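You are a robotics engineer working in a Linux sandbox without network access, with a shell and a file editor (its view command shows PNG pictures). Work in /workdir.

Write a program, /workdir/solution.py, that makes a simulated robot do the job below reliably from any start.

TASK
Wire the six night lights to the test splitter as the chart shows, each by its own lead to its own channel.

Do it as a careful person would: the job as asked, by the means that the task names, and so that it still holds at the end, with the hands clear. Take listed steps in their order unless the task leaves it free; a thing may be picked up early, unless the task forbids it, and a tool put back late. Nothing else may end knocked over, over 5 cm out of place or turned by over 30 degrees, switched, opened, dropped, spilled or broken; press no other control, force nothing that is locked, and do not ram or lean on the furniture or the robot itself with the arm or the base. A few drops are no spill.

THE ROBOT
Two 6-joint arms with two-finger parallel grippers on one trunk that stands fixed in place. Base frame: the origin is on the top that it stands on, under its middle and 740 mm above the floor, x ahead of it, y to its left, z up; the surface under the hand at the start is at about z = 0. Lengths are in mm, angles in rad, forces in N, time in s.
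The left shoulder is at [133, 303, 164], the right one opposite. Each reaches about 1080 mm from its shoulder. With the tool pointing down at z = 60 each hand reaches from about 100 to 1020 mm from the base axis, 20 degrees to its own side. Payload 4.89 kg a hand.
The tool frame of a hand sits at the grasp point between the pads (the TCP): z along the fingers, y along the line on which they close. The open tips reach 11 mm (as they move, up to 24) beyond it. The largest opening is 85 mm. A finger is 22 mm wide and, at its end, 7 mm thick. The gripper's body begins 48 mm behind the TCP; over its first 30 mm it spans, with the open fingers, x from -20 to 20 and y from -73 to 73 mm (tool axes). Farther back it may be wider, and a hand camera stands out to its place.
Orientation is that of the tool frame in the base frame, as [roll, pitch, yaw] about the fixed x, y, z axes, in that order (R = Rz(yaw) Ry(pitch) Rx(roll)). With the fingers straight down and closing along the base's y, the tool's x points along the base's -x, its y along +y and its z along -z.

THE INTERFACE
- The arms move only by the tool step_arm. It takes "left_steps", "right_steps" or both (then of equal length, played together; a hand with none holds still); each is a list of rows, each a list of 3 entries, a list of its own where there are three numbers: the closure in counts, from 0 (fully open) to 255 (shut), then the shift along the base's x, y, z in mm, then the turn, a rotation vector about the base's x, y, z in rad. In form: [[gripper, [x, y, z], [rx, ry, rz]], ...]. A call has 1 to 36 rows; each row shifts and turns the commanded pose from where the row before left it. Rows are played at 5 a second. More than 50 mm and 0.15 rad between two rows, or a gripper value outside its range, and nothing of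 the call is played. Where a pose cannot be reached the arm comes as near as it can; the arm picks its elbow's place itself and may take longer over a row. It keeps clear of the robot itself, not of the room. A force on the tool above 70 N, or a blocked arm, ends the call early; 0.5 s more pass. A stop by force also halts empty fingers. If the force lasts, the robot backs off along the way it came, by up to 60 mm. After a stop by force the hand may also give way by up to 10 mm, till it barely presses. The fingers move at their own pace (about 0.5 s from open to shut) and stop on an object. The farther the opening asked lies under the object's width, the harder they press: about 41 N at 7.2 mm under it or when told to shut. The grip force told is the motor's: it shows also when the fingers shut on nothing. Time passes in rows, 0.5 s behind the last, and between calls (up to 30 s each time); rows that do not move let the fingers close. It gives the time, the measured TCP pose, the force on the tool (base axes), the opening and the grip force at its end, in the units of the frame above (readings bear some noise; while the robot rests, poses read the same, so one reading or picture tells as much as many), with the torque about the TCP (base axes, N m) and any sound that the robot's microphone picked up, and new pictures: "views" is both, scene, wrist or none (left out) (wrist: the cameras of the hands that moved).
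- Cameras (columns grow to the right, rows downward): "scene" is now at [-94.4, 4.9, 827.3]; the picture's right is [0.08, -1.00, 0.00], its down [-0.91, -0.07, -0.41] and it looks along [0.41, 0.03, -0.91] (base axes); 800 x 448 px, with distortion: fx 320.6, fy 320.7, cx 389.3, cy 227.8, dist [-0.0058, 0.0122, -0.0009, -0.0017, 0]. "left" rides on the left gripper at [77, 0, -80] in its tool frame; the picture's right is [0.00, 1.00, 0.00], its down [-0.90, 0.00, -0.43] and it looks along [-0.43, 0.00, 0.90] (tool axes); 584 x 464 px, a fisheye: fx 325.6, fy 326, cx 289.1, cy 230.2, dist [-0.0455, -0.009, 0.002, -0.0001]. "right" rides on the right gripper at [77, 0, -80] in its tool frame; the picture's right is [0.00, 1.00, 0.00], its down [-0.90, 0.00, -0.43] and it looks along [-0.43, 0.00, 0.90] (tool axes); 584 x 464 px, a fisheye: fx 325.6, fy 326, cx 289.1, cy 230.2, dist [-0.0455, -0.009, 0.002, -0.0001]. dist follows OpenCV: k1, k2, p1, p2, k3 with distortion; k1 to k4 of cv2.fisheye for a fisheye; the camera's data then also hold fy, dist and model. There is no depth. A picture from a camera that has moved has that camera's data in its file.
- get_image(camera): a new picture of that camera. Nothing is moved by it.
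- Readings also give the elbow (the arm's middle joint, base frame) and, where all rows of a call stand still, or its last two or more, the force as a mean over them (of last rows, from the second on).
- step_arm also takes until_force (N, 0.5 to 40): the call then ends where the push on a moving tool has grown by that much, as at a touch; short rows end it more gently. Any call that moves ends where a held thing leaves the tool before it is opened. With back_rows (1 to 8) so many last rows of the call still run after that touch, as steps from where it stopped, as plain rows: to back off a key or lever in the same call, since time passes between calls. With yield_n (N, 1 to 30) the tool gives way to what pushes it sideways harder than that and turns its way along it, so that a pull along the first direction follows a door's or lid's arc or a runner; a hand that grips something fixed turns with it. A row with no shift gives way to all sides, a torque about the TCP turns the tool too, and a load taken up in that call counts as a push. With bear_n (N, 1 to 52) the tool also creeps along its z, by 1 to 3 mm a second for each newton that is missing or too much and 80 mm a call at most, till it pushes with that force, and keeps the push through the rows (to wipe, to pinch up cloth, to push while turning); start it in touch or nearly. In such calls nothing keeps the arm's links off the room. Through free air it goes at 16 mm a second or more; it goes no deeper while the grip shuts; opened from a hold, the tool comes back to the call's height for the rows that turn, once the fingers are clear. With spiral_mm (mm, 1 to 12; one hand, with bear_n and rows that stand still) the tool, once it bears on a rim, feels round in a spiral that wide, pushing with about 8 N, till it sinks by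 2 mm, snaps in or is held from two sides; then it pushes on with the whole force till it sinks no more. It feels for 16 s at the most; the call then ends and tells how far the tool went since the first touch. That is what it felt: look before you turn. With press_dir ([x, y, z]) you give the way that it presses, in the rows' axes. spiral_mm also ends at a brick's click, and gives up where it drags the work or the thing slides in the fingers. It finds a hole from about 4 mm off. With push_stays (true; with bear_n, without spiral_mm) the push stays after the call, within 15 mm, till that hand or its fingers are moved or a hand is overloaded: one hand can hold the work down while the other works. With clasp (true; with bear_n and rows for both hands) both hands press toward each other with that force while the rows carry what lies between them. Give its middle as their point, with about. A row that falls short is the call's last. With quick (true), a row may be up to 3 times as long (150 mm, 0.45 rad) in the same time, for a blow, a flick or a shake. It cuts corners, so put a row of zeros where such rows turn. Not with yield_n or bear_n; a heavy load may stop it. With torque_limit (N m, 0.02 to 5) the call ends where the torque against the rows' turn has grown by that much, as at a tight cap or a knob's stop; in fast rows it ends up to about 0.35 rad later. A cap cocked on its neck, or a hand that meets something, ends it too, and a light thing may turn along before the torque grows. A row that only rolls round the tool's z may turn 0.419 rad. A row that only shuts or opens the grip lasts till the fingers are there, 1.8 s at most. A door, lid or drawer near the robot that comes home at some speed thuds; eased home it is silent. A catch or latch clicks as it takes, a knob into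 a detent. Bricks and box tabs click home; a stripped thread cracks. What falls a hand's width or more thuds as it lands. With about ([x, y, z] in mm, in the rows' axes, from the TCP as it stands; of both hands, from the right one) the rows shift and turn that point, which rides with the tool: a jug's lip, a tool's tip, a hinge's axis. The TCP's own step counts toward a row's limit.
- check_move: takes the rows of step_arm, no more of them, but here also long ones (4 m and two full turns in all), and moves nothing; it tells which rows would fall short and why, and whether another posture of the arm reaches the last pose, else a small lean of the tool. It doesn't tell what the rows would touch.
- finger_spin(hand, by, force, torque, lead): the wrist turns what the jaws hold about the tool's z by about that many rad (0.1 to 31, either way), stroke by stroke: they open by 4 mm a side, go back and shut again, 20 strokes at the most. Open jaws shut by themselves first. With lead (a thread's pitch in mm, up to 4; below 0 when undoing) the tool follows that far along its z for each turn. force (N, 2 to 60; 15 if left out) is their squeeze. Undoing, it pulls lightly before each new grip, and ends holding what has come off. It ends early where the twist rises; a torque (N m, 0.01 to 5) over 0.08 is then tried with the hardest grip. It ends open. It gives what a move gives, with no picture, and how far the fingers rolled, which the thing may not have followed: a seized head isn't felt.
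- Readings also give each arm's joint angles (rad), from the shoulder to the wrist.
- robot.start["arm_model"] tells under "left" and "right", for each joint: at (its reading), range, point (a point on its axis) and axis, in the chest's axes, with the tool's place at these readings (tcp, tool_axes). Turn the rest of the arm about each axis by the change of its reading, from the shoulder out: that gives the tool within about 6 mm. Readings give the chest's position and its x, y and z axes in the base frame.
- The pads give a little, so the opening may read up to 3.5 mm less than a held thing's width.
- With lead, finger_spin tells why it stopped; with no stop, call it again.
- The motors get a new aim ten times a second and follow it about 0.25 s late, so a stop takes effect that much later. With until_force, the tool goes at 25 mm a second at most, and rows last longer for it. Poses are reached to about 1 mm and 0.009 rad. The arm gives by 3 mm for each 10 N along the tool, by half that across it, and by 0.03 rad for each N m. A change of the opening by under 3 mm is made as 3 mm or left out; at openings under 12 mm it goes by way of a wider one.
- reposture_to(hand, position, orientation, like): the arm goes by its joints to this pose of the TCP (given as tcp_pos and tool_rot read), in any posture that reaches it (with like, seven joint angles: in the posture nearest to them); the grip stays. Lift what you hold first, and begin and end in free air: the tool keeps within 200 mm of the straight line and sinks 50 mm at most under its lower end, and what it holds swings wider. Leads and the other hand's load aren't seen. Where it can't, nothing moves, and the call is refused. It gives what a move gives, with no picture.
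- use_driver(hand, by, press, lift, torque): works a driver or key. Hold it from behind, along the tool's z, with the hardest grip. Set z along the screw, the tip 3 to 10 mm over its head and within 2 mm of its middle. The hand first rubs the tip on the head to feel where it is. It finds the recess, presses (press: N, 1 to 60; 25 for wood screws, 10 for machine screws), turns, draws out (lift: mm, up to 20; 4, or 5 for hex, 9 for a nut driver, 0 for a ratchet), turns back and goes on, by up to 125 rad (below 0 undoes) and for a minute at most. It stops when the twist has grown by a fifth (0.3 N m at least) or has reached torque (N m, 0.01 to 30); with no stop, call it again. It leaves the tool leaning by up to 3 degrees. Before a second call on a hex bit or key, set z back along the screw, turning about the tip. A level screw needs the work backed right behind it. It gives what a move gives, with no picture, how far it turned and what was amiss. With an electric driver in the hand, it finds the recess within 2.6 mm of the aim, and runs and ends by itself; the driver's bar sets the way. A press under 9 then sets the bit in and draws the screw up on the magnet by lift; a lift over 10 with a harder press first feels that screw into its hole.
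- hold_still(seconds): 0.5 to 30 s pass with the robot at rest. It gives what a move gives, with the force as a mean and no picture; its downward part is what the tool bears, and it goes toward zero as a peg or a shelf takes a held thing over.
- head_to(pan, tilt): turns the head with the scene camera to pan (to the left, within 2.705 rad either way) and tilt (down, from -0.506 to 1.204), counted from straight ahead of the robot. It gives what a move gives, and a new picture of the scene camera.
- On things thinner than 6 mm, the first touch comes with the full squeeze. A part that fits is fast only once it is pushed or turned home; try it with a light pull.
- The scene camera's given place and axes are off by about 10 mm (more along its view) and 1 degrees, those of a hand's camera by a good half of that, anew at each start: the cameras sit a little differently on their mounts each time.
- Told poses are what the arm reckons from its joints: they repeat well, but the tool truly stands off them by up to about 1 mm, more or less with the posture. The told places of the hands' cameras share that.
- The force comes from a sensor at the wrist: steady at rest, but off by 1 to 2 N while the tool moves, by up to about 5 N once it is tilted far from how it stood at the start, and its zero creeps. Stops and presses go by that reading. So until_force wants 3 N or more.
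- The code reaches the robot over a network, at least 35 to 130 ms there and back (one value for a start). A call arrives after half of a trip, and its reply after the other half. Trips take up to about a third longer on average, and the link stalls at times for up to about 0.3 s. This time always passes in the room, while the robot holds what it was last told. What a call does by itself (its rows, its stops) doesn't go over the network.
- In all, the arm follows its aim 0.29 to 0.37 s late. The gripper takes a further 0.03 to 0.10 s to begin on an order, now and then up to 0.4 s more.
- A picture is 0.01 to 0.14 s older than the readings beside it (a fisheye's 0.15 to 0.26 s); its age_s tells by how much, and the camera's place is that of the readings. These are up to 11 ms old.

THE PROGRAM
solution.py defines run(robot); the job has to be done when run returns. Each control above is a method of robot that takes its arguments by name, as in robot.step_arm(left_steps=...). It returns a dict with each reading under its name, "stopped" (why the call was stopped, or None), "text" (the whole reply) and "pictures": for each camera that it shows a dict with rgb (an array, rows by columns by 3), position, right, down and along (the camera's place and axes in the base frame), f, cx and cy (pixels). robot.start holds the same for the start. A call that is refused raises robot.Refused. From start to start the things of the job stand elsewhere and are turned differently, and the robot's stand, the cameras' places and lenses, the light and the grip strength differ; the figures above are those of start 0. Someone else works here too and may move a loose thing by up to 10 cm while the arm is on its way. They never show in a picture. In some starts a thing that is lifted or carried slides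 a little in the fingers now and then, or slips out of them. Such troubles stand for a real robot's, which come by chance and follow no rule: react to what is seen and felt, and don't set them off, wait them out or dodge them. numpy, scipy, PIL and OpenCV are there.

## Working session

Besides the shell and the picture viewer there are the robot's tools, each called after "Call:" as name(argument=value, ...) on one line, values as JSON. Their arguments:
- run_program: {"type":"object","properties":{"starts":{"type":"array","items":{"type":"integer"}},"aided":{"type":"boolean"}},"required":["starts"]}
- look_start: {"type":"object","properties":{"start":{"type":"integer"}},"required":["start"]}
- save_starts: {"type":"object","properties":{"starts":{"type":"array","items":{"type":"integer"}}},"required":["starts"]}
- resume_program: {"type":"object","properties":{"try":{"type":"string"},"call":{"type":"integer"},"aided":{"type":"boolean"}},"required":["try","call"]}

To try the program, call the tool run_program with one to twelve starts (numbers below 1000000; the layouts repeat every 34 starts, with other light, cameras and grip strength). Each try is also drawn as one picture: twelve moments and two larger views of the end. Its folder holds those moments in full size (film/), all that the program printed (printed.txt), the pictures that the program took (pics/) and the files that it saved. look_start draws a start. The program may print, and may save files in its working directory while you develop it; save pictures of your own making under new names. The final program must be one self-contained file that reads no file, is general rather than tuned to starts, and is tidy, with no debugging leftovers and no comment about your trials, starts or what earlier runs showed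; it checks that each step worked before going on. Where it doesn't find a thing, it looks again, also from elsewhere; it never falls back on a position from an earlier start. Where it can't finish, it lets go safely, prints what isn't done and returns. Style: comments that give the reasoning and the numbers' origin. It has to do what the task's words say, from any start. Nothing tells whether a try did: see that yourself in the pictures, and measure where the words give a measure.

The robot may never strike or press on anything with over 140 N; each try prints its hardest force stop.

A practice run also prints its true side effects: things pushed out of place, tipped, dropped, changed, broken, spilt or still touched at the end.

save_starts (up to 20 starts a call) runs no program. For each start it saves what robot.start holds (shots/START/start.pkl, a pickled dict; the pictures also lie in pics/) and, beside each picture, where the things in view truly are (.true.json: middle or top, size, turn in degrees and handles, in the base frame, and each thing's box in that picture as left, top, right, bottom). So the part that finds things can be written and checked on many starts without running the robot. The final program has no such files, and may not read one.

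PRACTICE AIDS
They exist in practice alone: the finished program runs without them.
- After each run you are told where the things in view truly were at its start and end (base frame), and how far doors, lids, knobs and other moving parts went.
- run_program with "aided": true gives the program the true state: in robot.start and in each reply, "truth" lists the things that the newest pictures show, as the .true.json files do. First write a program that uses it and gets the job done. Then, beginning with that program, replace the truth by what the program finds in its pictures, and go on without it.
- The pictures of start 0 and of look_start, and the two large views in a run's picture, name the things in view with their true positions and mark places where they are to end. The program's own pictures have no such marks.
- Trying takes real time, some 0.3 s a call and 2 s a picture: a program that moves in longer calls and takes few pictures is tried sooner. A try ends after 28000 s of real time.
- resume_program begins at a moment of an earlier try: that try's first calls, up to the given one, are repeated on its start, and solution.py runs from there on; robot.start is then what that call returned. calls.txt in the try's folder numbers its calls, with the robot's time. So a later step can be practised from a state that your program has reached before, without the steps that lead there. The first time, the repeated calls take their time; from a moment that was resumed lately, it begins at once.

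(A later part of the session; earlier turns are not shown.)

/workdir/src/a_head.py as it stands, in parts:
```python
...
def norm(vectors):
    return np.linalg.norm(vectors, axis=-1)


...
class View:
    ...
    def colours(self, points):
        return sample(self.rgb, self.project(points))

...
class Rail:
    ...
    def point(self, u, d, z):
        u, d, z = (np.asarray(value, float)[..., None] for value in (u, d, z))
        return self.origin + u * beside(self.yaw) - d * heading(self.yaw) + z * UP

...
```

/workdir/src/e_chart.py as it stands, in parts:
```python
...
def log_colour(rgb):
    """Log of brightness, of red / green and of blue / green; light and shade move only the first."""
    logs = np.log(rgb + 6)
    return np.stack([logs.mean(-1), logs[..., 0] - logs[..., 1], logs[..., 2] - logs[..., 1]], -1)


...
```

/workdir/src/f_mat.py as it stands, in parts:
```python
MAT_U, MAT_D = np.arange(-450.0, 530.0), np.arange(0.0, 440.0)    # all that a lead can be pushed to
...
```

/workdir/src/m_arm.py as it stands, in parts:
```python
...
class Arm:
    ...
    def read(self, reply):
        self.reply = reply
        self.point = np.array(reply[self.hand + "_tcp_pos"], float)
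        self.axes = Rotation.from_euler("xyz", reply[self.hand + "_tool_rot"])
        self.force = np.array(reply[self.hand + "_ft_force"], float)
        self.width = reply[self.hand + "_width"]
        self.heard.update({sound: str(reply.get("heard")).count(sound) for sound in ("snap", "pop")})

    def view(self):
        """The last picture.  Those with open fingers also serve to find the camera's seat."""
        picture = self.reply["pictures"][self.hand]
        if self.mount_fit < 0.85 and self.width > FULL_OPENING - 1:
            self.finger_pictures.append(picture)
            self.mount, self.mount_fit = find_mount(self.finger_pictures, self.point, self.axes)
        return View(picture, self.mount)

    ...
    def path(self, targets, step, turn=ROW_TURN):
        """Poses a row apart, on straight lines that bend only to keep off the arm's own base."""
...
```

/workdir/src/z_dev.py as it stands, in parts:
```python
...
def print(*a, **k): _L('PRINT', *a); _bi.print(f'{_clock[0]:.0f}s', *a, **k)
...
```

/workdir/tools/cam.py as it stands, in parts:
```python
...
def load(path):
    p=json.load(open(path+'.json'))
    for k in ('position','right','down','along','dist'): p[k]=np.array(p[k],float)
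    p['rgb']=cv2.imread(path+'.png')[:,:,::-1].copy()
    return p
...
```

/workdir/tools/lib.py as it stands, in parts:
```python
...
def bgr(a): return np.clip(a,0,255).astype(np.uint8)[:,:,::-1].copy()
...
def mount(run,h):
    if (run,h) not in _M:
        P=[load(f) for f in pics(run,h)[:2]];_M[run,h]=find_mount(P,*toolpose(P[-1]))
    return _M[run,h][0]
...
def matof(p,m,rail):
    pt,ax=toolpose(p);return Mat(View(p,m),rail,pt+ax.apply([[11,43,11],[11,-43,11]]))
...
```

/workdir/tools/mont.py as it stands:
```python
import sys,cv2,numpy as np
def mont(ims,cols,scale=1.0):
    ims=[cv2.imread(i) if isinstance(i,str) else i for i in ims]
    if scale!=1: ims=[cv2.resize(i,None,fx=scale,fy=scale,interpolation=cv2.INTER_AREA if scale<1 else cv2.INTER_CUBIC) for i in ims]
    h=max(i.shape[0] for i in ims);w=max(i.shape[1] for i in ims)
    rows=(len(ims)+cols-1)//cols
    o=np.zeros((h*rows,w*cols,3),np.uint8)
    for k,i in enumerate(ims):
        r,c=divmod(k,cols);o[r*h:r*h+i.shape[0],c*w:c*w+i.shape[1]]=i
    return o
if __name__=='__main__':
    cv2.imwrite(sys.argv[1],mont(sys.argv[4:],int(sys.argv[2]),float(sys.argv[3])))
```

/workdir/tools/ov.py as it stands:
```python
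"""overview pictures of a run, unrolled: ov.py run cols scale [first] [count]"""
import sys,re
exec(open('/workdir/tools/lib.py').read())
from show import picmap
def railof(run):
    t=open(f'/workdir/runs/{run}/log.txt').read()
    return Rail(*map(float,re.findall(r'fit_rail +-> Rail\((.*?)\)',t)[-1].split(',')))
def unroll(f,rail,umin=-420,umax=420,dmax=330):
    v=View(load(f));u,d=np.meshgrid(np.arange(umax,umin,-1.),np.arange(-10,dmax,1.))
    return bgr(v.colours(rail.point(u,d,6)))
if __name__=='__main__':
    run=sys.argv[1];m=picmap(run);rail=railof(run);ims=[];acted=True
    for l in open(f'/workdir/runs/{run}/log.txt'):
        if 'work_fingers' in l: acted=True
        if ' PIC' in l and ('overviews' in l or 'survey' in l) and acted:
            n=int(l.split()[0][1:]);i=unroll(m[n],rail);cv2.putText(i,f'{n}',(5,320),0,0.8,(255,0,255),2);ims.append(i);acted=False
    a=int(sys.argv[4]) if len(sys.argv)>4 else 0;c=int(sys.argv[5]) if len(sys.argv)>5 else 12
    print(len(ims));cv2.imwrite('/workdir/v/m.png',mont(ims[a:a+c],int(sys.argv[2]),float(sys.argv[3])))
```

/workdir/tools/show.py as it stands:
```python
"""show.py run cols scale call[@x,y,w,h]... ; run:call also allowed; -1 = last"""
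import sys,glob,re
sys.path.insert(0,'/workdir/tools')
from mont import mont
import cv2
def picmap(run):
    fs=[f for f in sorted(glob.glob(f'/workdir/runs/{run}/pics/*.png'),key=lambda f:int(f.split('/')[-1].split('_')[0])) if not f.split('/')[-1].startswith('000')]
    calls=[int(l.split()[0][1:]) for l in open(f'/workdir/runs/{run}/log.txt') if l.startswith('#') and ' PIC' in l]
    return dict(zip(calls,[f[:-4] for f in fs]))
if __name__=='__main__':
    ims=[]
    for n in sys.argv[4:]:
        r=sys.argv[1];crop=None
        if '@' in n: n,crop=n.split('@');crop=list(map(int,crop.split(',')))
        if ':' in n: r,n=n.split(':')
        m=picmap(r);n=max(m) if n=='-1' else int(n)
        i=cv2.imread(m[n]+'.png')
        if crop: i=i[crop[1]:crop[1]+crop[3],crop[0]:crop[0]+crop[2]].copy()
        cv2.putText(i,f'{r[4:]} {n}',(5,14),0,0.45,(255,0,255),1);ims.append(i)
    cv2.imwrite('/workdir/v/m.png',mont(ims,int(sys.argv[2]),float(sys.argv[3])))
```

View /workdir/v/m.png

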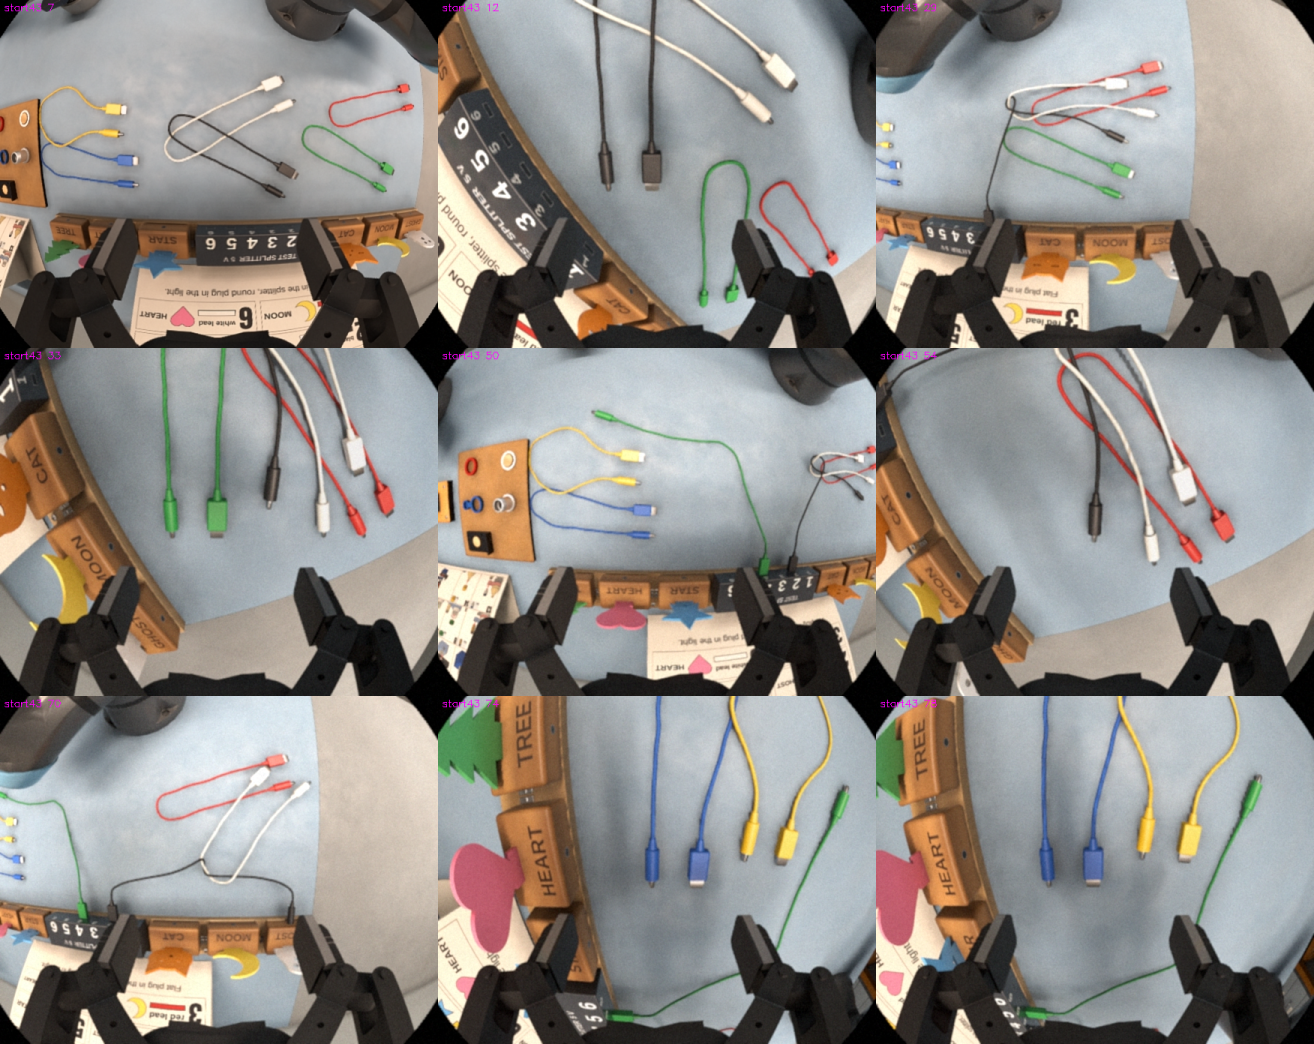

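```bash
cd /workdir; cat runs/016_start*/log.txt | grep "= find_socket" | python3 -c "
import sys,re
import numpy as np
R=[]
for l in sys.stdin:
    m=re.search(r'find_socket (\d+) \[ *(\S+) +(\S+) *\] (\S+)',l)
    if m: R.append([float(x) for x in m.groups()])
    else: print(l.strip())
R=np.array(R);o=np.hypot(R[:,1],R[:,2])
print(len(R),np.percentile(o,[50,90,99,100]),np.percentile(R[:,3],[0,2,10,50]))
print(R[(o>1.2)|(R[:,3]<0.72)])
"; awk '/^#(19[89]|2[0-9][0-9]) /{p=1} p' runs/016_start38/log.txt | sed -n '8,100p' | cut -c1-210
```

```text
= find_socket 7 None 0.29 Rail(443.18,131.26,0.00004)
= find_socket 5 None 0.47 Rail(444.04,430.04,0.00030)
173 [0.41868843 1.44323744 3.04521192 4.07176866] [0.63 0.74 0.78 0.83]
[[11.   -1.63 -0.47  0.81]
 [10.   -1.4  -0.03  0.82]
 [ 6.   -1.76 -0.52  0.63]
 [ 3.   -0.99 -0.78  0.85]
 [ 9.    1.24  0.67  0.86]
 [ 3.    0.25  1.43  0.88]
 [ 1.    1.1  -1.56  0.82]
 [ 6.   -3.17 -0.32  0.82]
 [ 3.   -2.78 -0.32  0.83]
 [11.    2.35 -0.36  0.79]
 [ 4.    2.05 -0.22  0.82]
 [ 9.    1.26 -0.24  0.79]
 [ 5.    2.15 -0.06  0.95]
 [ 1.    1.28  0.56  0.87]
 [ 3.    4.07  0.12  0.84]
 [11.   -1.3  -0.25  0.75]
 [ 5.   -1.69 -0.07  0.84]
 [10.   -1.62  0.03  0.85]
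 [ 9.   -1.34 -0.19  0.81]
 [ 4.   -1.33  0.07  0.87]
 [ 7.   -0.3   0.19  0.69]
 [ 1.    1.18  1.45  0.82]
 [ 6.   -1.39 -0.75  0.82]
 [ 8.    0.46 -1.64  0.85]
 [11.   -0.34 -1.18  0.84]
 [ 7.    0.36 -1.64  0.81]
 [ 1.    1.46  0.14  0.87]
 [ 5.   -2.99 -0.05  0.89]
 [10.   -1.24  0.13  0.83]
 [ 4.   -1.35 -0.12  0.8 ]
 [ 9.   -1.28  0.03  0.8 ]]
#204 583.4s feel<push<push<plug_in r [379.  328.3  53.3] F[-2.5  0.4 -0.5] w11.5 uf19 STOP HEARD snap tip[ 9.03  0.   -0.12] rot[0.  1.1 0.1]
#205 584.8s work_fingers<let_go<plug_in r [378.8 328.2  53.3] F[-2.   1.  -0.5] w17.5 tip[ 9.01 -0.04  0.1 ] rot[0.2 0.6 0.1]
#206 585.9s move<rise<let_go<plug_in r [378.4 328.2 110.2] F[-1.1  1.3 -1.3] w17.5 tip[ 8.67 -0.18 57.08] rot[-0.2  0.4  0.1]
#208 588.2s move<look_from<scan<survey r [293.8 279.7 279.8] F[-1.2  0.4 -0.7] w85.2 PIC
   = find_plugs  -> []
   = find_plugs  -> [<white flat [187. 502.] 79 s0.75 err[1.4,2.0,3] z6> <white round [227. 493.] 75 s0.75 err[1.1,0.5,-0] z6>]
   = next_lead  -> white
#209 check can_reach<find_way<plan<close_in (row 9: the arm would meet the other arm;
#210 check can_reach<find_way<plan<close_in (row 10: the arm would meet the other arm;
#211 595.9s move<park<give_way_to<find_way<plan r [ 449.6 -645.2  380.2] F[-0.7  0.6 -0.1] w85.2
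#212 check can_reach<find_way<plan<close_in (row 26: the arm would meet the robot's body;
#213 check can_reach<find_way<plan<close_in (row 26: the arm would meet the other arm;
#214 check can_reach<find_way<plan<close_in (row 27: the arm would meet the other arm;
#215 check can_reach<find_way<plan<close_in (row 28: the arm would meet the other arm;
#216 check can_reach<find_way<plan<close_in (row 26: the arm would meet the other arm;
#217 check can_reach<find_way<plan<close_in (row 27: the arm would meet the other arm;
#218 check can_reach<find_way<plan<close_in (row 27: the arm would meet the other arm;
#219 check can_reach<find_way<plan<close_in (row 28: the arm would meet the robot's body;
   = plan  -> <right white cord-round ->None at [230.3 400.   22.7] yaw 112 tilt 0 open 14.0 shift 0.0 cost 35.4>
#223 604.1s move<look_from<scan<close_in r [230.6 400.6 110.3] F[-0.7  0.   0.6] w85.2 PIC
   = find_plugs  -> [<white flat [188. 502.] 79 s0.61 err[1.8,1.4,3] z6> <white round [227. 494.] 76 s0.71 err[2.0,0.2,1] z6>]
#224 check can_reach<find_way<plan<close_in (row 4: the arm would meet the other arm;
#225 check can_reach<find_way<plan<close_in (row 5: the arm would meet the other arm;
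#226 613.3s move<park<give_way_to<find_way<plan r [ 451.1 -645.1  379.5] F[-1.2  1.1  0.2] w85.2
#227 check can_reach<find_way<plan<close_in (row 26: the arm would meet the robot's body;
#228 check can_reach<find_way<plan<close_in (row 26: the arm would meet the other arm;
#229 check can_reach<find_way<plan<close_in (row 28: the arm would meet the robot's body;
#230 check can_reach<find_way<plan<close_in (row 26: the arm would meet the other arm;
#231 check can_reach<find_way<plan<close_in (row 26: the arm would meet the other arm;
#232 check can_reach<find_way<plan<close_in (row 28: the arm would meet the other arm;
#233 check can_reach<find_way<plan<close_in (row 29: the arm would meet the robot's body;
   = plan  -> <right white cord-round ->None at [231.9 398.2  22.7] yaw 113 tilt 0 open 14.0 shift 0.0 cost 35.5>
#237 621.6s move<look_from<scan<close_in r [231.3 398.2 110.4] F[-0.3 -0.2 -0.5] w85.2 PIC
   = find_plugs  -> [<white flat [187. 502.] 79 s0.61 err[1.6,2.1,3] z6> <white round [227. 494.] 76 s0.70 err[1.9,0.6,1] z6>]
#238 check can_reach<find_way<plan<close_in (row 4: the arm would meet the other arm;
#239 check can_reach<find_way<plan<close_in (row 5: the arm would meet the other arm;
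#240 630.0s move<park<give_way_to<find_way<plan r [ 449.1 -645.8  379.4] F[-1.8  0.4 -0.5] w85.2
#241 check can_reach<find_way<plan<close_in (row 26: the arm would meet the robot's body;
#242 check can_reach<find_way<plan<close_in (row 29: the arm would meet the robot's body;
#243 check can_reach<find_way<plan<close_in (row 28: the arm would meet the robot's body;
   = plan  -> <right white cord-round ->None at [229.8 402.3  22.7] yaw 112 tilt 0 open 14.0 shift 0.0 cost 35.3>
#247 637.6s move<look_from<scan<close_in r [231.3 403.1 110.5] F[-0.9  0.6  0. ] w85.2 PIC
   = find_plugs  -> [<white flat [188. 501.] 79 s0.61 err[1.0,1.1,3] z6> <white round [228. 493.] 76 s0.67 err[1.4,-0.2,1] z6>]
#248 check can_reach<find_way<plan<close_in (row 5: the arm would meet the other arm;
#249 check can_reach<find_way<plan<close_in (row 5: the arm would meet the other arm;
#250 641.5s move<park<give_way_to<find_way<plan r [220.5 356.3 293.8] F[-0.9  0.9 -0.3] w85.2 !!REACH rm can: row 5 (row 5: the arm would meet the other arm; short by 42.0 mm and 0.0 rad)
#251 646.7s move<park<give_way_to<find_way<plan r [ 449.  -645.3  379.6] F[-1.6  0.8 -0.6] w85.2
#252 check can_reach<find_way<plan<close_in (row 26: the arm would meet the robot's body;
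#253 check can_reach<find_way<plan<close_in (row 29: the arm would meet the robot's body;
#254 check can_reach<find_way<plan<close_in (row 29: the arm would meet the robot's body;
   = plan  -> <right white cord-round ->None at [232.9 397.1  22.7] yaw 112 tilt 0 open 14.0 shift 0.0 cost 35.6>
#258 654.2s move<look_from<scan<close_in r [233.1 396.9 109.7] F[-1.5  0.4  0.4] w85.2 PIC
   = find_plugs  -> [<white flat [187. 503.] 79 s0.61 err[2.8,2.3,3] z6> <white round [227. 495.] 76 s0.72 err[2.6,1.0,1] z6>]
#259 check can_reach<find_way<plan<close_in (row 5: the arm would meet the other arm;
#260 check can_reach<find_way<plan<close_in (row 5: the arm would meet the other arm;
#261 662.3s move<park<give_way_to<find_way<plan r [ 450.  -644.2  380.2] F[-1.4  1.5 -0.7] w85.2
#262 check can_reach<find_way<plan<close_in (row 26: the arm would meet the robot's body;
#263 check can_reach<find_way<plan<close_in (row 29: the arm would meet the robot's body;
   = plan  -> <right white cord-round ->None at [229.8 403.4  22.7] yaw 112 tilt 0 open 14.0 shift 0.0 cost 35.3>
#267 669.9s move<look_from<scan<close_in r [230.3 404.  110.2] F[-1.3  0.1  0.8] w85.2 PIC
   = find_plugs  -> [<white flat [187. 502.] 79 s0.61 err[1.6,2.0,3] z6> <white round [227. 495.] 76 s0.71 err[2.4,0.8,1] z6>]
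#268 check can_reach<find_way<plan<close_in (row 4: the arm would meet the other arm;
#269 check can_reach<find_way<plan<close_in (row 4: the arm would meet the other arm;
#270 check can_reach<find_way<plan<close_in (row 4: the arm would meet the robot's body;
#271 672.8s move<park<give_way_to<find_way<plan r [221.3 358.8 285.2] F[-0.8  0.2 -0.4] w85.2 !!REACH rm can: row 4 (row 4: the arm would meet the other arm; short by 4.0 mm and 0.0 rad)
#272 678.1s move<park<give_way_to<find_way<plan r [ 449.3 -643.9  380.4] F[-1.3  0.7  0.1] w85.2
#273 check can_reach<find_way<plan<close_in (row 26: the arm would meet the robot's body;
#274 check can_reach<find_way<plan<close_in (row 29: the arm would meet the robot's body;
   = plan  -> <right white cord-round ->None at [232.9 396.1  22.7] yaw 113 tilt 0 open 14.0 shift 0.0 cost 35.7>
PRINT Trying again: no hold on the white lead was confirmed.
#278 685.6s move<look_from<scan<survey l [293.9 410.5 279.7] F[ 0.3 -0.3  0. ] w85.2 PIC
   = find_plugs  -> [<red flat [ 54. 726.] 86 s0.76 err[-1.0,0.2,3] z6> <red round [ 93. 721.] 84 s0.81 err[-1.7,0.4,1] z6>]
   = find_plugs  -> [<white flat [188. 501.] 78 s0.77 err[0.3,1.0,2] z6> <white round [227. 491.] 76 s0.81 err[-0.6,-0.0,1] z6>]
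   = next_lead  -> white
#279 693.5s move<park<give_way_to<find_way<plan l [-285.2  708.8  380.5] F[ 0.3 -0.1  0.4] w85.2
#280 check can_reach<find_way<plan<close_in (row 28: the arm would meet the other arm;
#281 check can_reach<find_way<plan<close_in (row 26: the arm would meet the robot's body;
#282 check can_reach<find_way<plan<close_in (row 28: the arm would meet the other arm;
#283 check can_reach<find_way<plan<close_in (row 26: the arm would meet the other arm;
#284 check can_reach<find_way<plan<close_in (row 26: the arm would meet the other arm;
#285 check can_reach<find_way<plan<close_in (row 28: the arm would meet the other arm;
#286 check can_reach<find_way<plan<close_in (row 26: the arm would meet the other arm;
#287 check can_reach<find_way<plan<close_in (row 27: the arm would meet the other arm;
#288 check can_reach<find_way<plan<close_in (row 27: the arm would meet the other arm;
#289 check can_reach<find_way<plan<close_in (row 27: the arm would meet the other arm;
#290 check can_reach<find_way<plan<close_in (row 28: the arm would meet the robot's body;
#291 check can_reach<find_way<plan<close_in (row 28: the arm would meet the robot's body;
   = plan  -> <right white cord-round ->None at [228.3 403.7  22.7] yaw 113 tilt 0 open 14.0 shift 0.0 cost 37.2>
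#295 702.4s move<look_from<scan<close_in r [228.9 402.8 110.1] F[-1.7 -0.7  0.8] w85.2 PIC
   = find_plugs  -> [<white flat [188. 501.] 79 s0.62 err[0.8,1.2,3] z6> <white round [228. 494.] 75 s0.71 err[1.8,-0.2,0] z6>]
#296 check can_reach<find_way<plan<close_in (row 4: the arm would meet the other arm;
#297 check can_reach<find_way<plan<close_in (row 4: the arm would meet the other arm;
#298 705.4s move<park<give_way_to<find_way<plan r [220.9 360.3 276.3] F[-1.3  0.2 -0.5] w85.2 !!REACH rm can: row 4 (row 4: the arm would meet the other arm; short by 15.0 mm and 0.0 rad)
```

```bash
cd /workdir; python3 tools/show.py 018_start38 3 0.72 45 49 51 53 70 116 016_start64:174 016_start64:191 016_start64:316
```

```text
Traceback (most recent call last):
  File "/workdir/tools/show.py", line 17, in <module>
    i=cv2.imread(m[n]+'.png')
                 ~^^^
KeyError: 70
```

View /workdir/v/m.png

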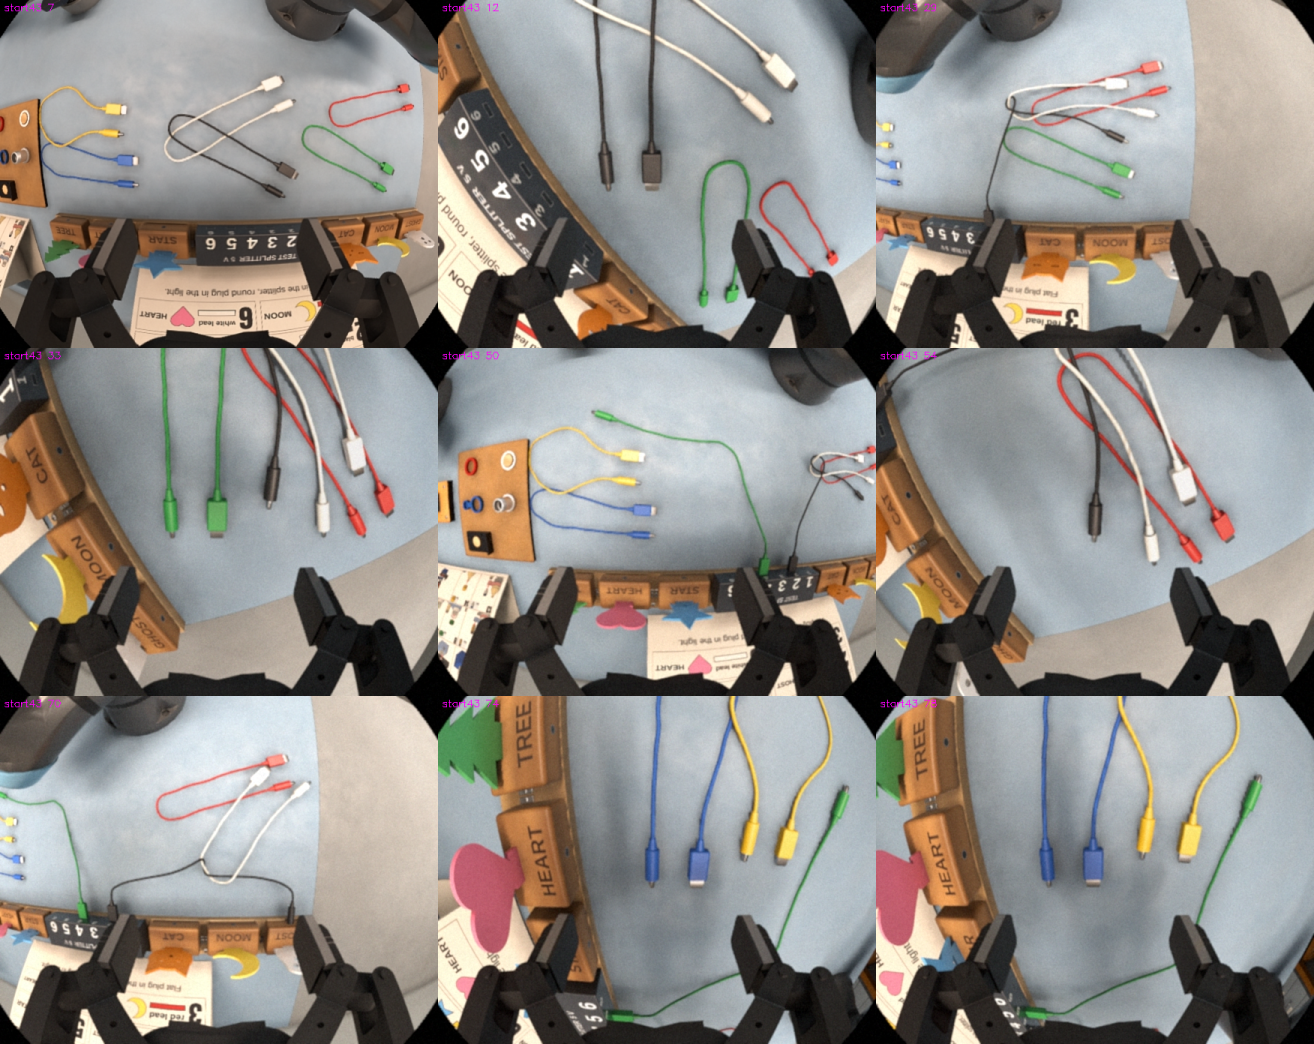

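```bash
cd /workdir; python3 tools/show.py 018_start38 3 0.72 45 49 51 76 99 103 016_start64:174 016_start64:191 016_start64:316
```

```text
(no output)
```

View /workdir/v/m.png

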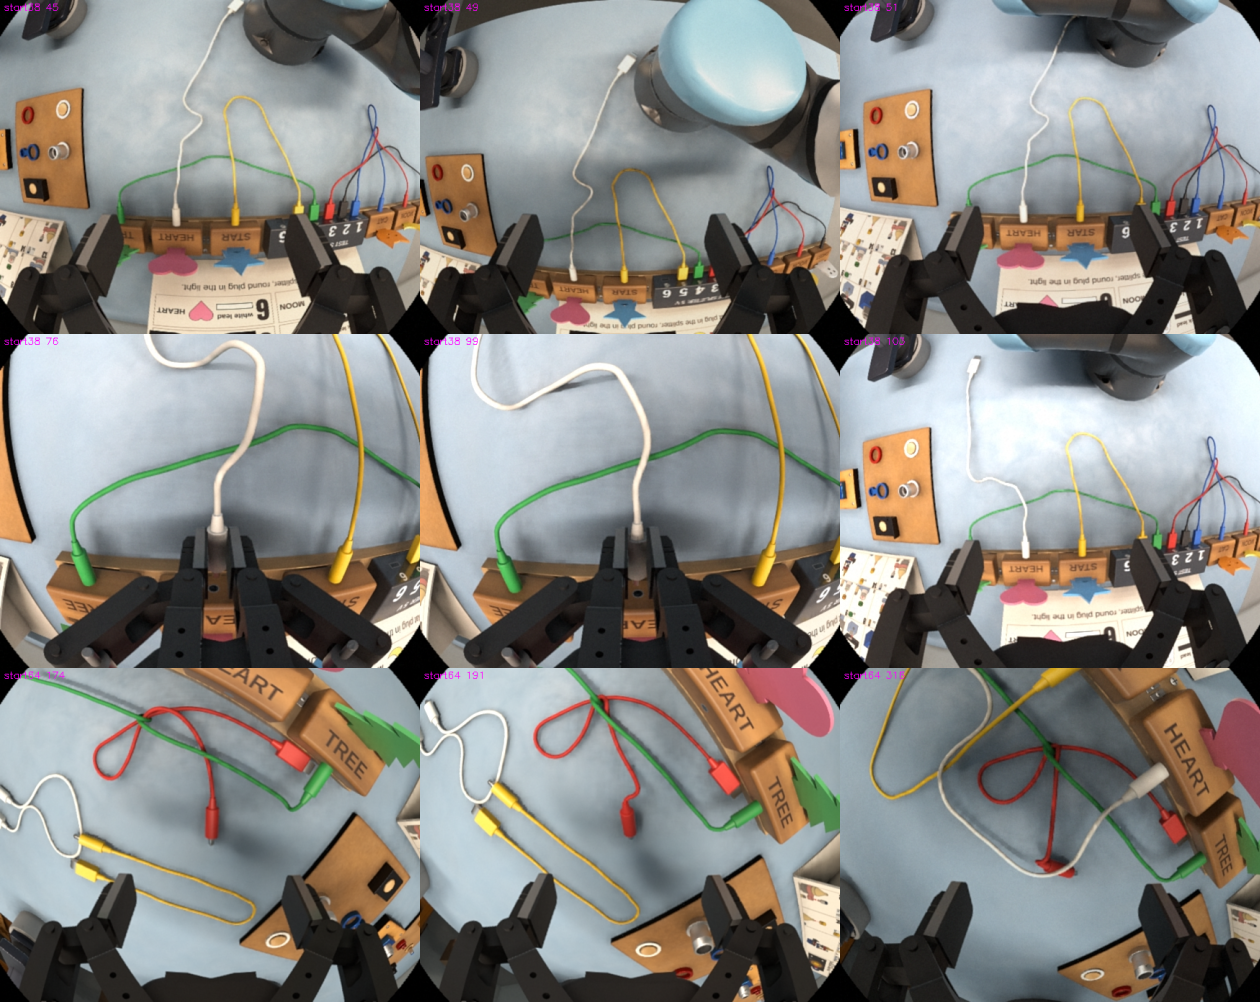

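```bash
cd /workdir; cat tools/mat.py; grep -n "plan\|PIC\|find_plugs" runs/016_start14/log.txt | sed -n 1,16p | cut -c1-220; grep -n "plan\|PIC\|find_plugs" runs/016_start59/log.txt | awk '/#6[0-9] |#7[0-9] /{p=1} p' | head -12 | cut -c1-220; python3 tools/why.py 016_start14:7:green 016_start14:11:green 016_start59:69:blue 016_start59:73:blue
```

```text
"""mat.py scale run:call[@x,y,w,h]..."""
import sys
exec(open('/workdir/tools/lib.py').read())
from show import picmap
from ov import railof
ims=[]
for a in sys.argv[2:]:
    crop=None
    if '@' in a: a,crop=a.split('@');crop=list(map(int,crop.split(',')))
    run,n=a.split(':');f=picmap(run)[int(n)];h=f.split('_')[-1]
    M=matof(load(f),mount(run,h),railof(run));P=[]
    for c in M.shares:
        p=M.plugs(c);P+=[q for q in p if q.score>0.55]
        if c in('white','black'): print(a,c,[(q.kind,q.centre[:2].round().tolist(),round(float(q.score),2)) for q in p])
    for i in showmat(M,P): ims.append(i if not crop else i[crop[1]:crop[1]+crop[3],crop[0]:crop[0]+crop[2]])
cv2.imwrite('/workdir/v/m.png',mont(ims,2,float(sys.argv[1])))
3:#3 11.6s get_bearings<_devstep r [ 449.6 -645.   380.6] F[ 0.   0.8 -0.4] w85.2 PIC
6:#5 18.2s move<look_from<get_bearings<_devstep r [315.6  91.6 115.4] F[ 0.4  0.6 -0.8] w85.2 PIC
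9:#7 21.8s move<look_from<scan<survey r [294.6  10.  279.4] F[0.5 1.4 1.2] w85.2 PIC
10:   = find_plugs  -> [<blue flat [ 281. -140.] 89 s0.76 err[-2.8,-0.2,0] z6> <blue round [ 321. -139.] 89 s0.81 err[-0.9,0.3,0] z6>]
11:   = find_plugs  -> [<black round [318. 185.] 120 s0.79 err[-0.6,0.9,-1] z6>]
12:   = find_plugs  -> [<red flat [174. 287.] 113 s0.83 err[0.2,-0.1,0] z6> <red round [211. 303.] 113 s0.75 err[0.6,0.3,0] z6>]
13:   = find_plugs  -> [<green flat [320. 298.] 80 s0.83> <green round [359. 291.] 79 s0.81>]
14:   = find_plugs  -> [<yellow flat [125. -48.] 117 s0.78 err[0.0,-0.6,2] z6> <yellow round [158. -33.] 113 s0.77 err[0.0,-0.2,1] z6>]
15:   = find_plugs  -> [<white flat [129.  69.] 114 s0.70 err[0.8,0.8,2] z6> <white round [167.  83.] 112 s0.82 err[0.5,0.6,-0] z6>]
17:   = plan  -> <right green flat ->3 at [319.5 295.4  25.5] yaw 80 tilt 0 open 25.0 shift -2.5 cost 0.0 land [ 102. -196.] tc4.8>
18:#11 29.6s move<look_from<scan<close_in r [319.6 294.8 110.5] F[0.3 0.8 0.3] w85.2 PIC
19:   = find_plugs  -> [<green flat [321. 299.] 78 s0.86> <green round [360. 292.] 79 s0.83>]
20:   = plan  -> <right green cord-flat ->None at [315.  270.9  22.7] yaw 78 tilt 0 open 14.0 shift 0.0 cost 34.8 land [ 161. -230.] tc4.3>
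23:#16 36.2s work_fingers<take r [315.3 271.1  24.2] F[0.5 1.4 2.9] w6.8 PIC
31:#25 90.7s move<look_from<scan<survey r [ 294.4 -120.1  279.9] F[ 0.4  1.7 -0.7] w85.2 PIC
32:   = find_plugs  -> [<blue flat [ 280. -139.] 90 s0.83 err[-1.9,0.8,1] z6> <blue round [ 320. -138.] 90 s0.84 err[0.0,0.7,1] z6>]
80:#62 190.7s feel<sight_socket<plug_in l [408.7 768.3  52.5] F[-0.1  0.4  0. ] w12.0 uf8 tip[-12.23   0.38   0.05] rot[ 0.2 -0.1 -0.2] PIC inhand[-1.3 -0.4 19.5] tilt90
87:#69 201.9s move<look_from<scan<survey l [344.4 649.1 279.6] F[ 0.1 -0.1 -0.1] w85.2 PIC
88:   = find_plugs  -> [<blue flat [371. 180.] 107 s0.55 err[-7.5,-1.7,2] z6> <blue round [407. 196.] 105 s0.75 err[-2.9,-1.6,-0] z6>]
89:   = find_plugs  -> [<red flat [138. 658.] 115 s0.83 err[-1.6,-1.6,1] z6> <red round [174. 675.] 114 s0.81 err[-1.8,-0.8,0] z6>]
90:   = find_plugs  -> [<green round [222. 137.] -98 s0.75>]
91:   = find_plugs  -> [<yellow round [190. 368.] 84 s0.78 err[-1.2,-1.5,0] z6>]
92:   = find_plugs  -> [<white flat [224. 384.] 95 s0.75 err[-0.1,-1.4,1] z6> <white round [265. 385.] 95 s0.65 err[-1.9,-0.7,1] z6>]
94:   = plan  -> <left blue cord-flat ->None at [379.8 149.2  22.7] yaw 101 tilt 0 open 14.0 shift 0.0 cost 35.2>
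95:#73 208.8s move<look_from<scan<close_in l [379.2 149.  110.8] F[ 0.1  0.9 -0.4] w85.2 PIC
96:   = find_plugs  -> [<blue round [406. 198.] 105 s0.87 err[0.1,-0.8,-0] z6>]
97:   = plan  -> <left blue cord-round ->None at [375.4 156.5  22.7] yaw 102 tilt 0 open 14.0 shift 0.0 cost 33.3>
100:#78 215.1s work_fingers<take l [374.6 156.2  24.4] F[0.5 0.1 0.5] w5.6 PIC
016_start14:7:green flat [319.06 295.15   6.  ] 80 covered 0 rRcC rRcC rRcC rRcC rRcC rRcC rRcC rRcC rRcC rRcC
016_start14:7:green round [358.43 288.3    6.  ] 79 covered 0 rR-C rR-C rR-C rR-C rR-- rR-C rR-C rR-C rR-C r---
016_start14:11:green flat [320.38 296.07   6.  ] 78 covered 50 rRcC rRcC rRcC rRcC rRcC rRcC rRcC rRcC rRcC r-cC
016_start14:11:green round [359.22 288.96   6.  ] 79 covered 4 rR-C rR-C rR-C rR-C rR-- rR-C rR-C rR-C rR-C r---
016_start59:69:blue round [406.49 195.52   6.  ] 105 covered 15 rR-C rR-- rR-- rR-C rR-C rR-C rR-- rR-- rR-C rR-C
016_start59:73:blue round [406.64 193.96   6.  ] 104 covered 0 rR-C rR-- rR-- rR-C rR-C rR-C rR-- rR-- rR-C rR-C
```

View /workdir/v/m.png

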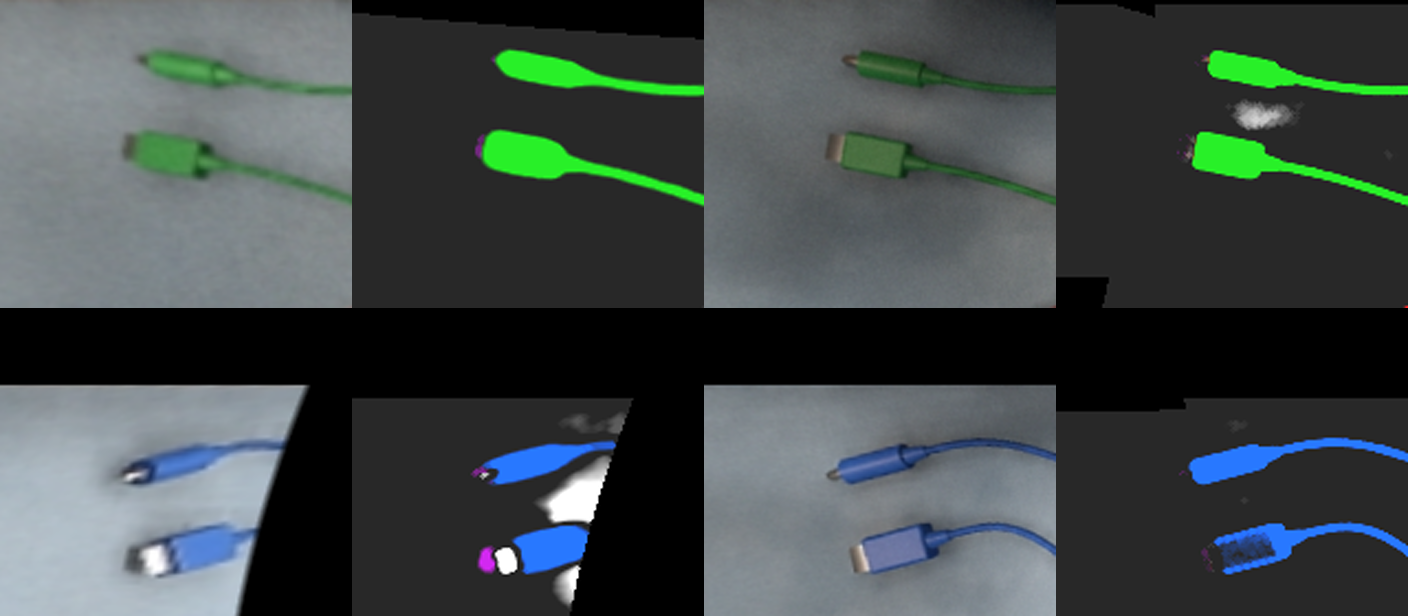

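```bash
cd /workdir; nproc; cat > tools/t_soft.py <<'EOF'
import sys
exec(open('/workdir/tools/lib.py').read())
from show import picmap
from ov import railof
from multiprocessing import Pool
def job(run):
    m=picmap(run);rail=railof(run);out=[]
    calls=[int(l.split()[0][1:]) for l in open(f'/workdir/runs/{run}/log.txt') if l.startswith('#') and ' PIC' in l and 'scan<' in l and 'inspect' not in l]
    for n in calls[:24]:
        f=m[n];h=f.split('_')[-1]
        M=matof(load(f),mount(run,h),rail)
        rgb=M.view.colours(rail.point(MAT_U[None],MAT_D[:,None],6))
        L=log_colour(rgb)[...,0]
        g=ndimage.gaussian_gradient_magnitude(L,1.0)
        for c in('white','black'):
            s=np.minimum(M.shares[c],M.clutter)
            lab,k=ndimage.label(s>0.3,np.ones((3,3)))
            for i,sl in enumerate(ndimage.find_objects(lab)):
                mask=lab==i+1
                if mask.sum()<70: continue
                r,cc=ndimage.center_of_mass(mask)
                P=rail.point(MAT_U[int(cc)],MAT_D[int(r)],6)
                if MAT_U[int(cc)]<-385 or MAT_U[int(cc)]>375 or MAT_D[int(r)]<30 or min(norm(P[:2]-[60,420]),norm(P[:2]-[60,-420]))<130 or P[0]<40: continue
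                edge=mask&~ndimage.binary_erosion(mask)
                crop=cv2.copyMakeBorder(bgr(rgb),40,40,40,40,0)[int(r):int(r)+80,int(cc):int(cc)+80].copy()
                mk=cv2.copyMakeBorder(edge.astype(np.uint8),40,40,40,40,0)[int(r):int(r)+80,int(cc):int(cc)+80]
                c2=crop.copy();c2[mk>0]=(255,0,255)
                out.append((c,run,n,int(mask.sum()),float(np.median(g[edge])),float(np.median(g[mask])),float(g[mask].mean()),float(norm(P-M.view.position)),np.hstack([crop,c2])))
    return out
if __name__=='__main__':
    runs=[r.split('/')[-1] for r in sorted(glob.glob('/workdir/runs/016_*'))]
    R=sum(Pool(4).map(job,runs),[])
    pickle.dump(R,open('/workdir/v/soft.pkl','wb'));print(len(R))
EOF
time python3 tools/t_soft.py; cat > tools/t_soft2.py <<'EOF'
import pickle,sys,cv2,numpy as np
sys.path.insert(0,'/workdir/tools')
from mont import mont
R=sorted([r for r in pickle.load(open('/workdir/v/soft.pkl','rb')) if r[0]==sys.argv[1]],key=lambda r:r[4])
print(len(R),np.percentile([r[4] for r in R],[10,25,50,75]).round(3))
ims=[]
for r in R[int(sys.argv[2])::int(sys.argv[3])][:80]:
    i=r[-1].copy();cv2.putText(i,f'{r[4]:.3f} {r[3]} {r[7]:.0f}',(2,10),0,0.38,(0,255,255),1);ims.append(i)
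cv2.imwrite('/workdir/v/m.png',mont(ims,8,1.0))
EOF
python3 tools/t_soft2.py white 0 3
```

```text
2
1711
995 [0.008 0.039 0.085 0.122]
real	1m12.479s
user	2m14.276s
sys	0m2.213s
```

View /workdir/v/m.png

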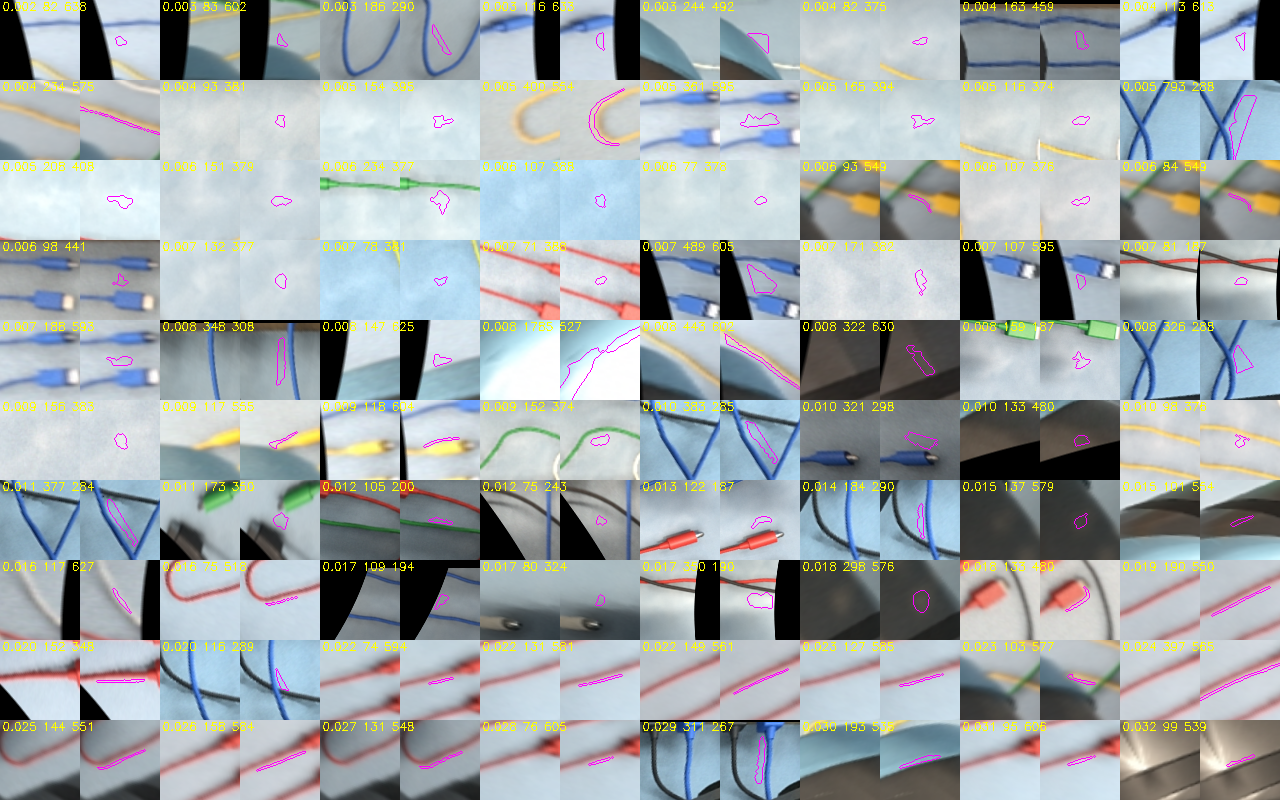

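```bash
cd /workdir; python3 tools/t_soft2.py white 240 3; cp v/m.png v/a.png; python3 tools/t_soft2.py black 0 3; python3 -c "
import cv2,numpy as np
cv2.imwrite('/workdir/v/m.png',np.vstack([cv2.imread('/workdir/v/a.png')[:640],cv2.imread('/workdir/v/m.png')[:640]]))"
```

```text
995 [0.008 0.039 0.085 0.122]
716 [0.027 0.057 0.15  0.245]
```

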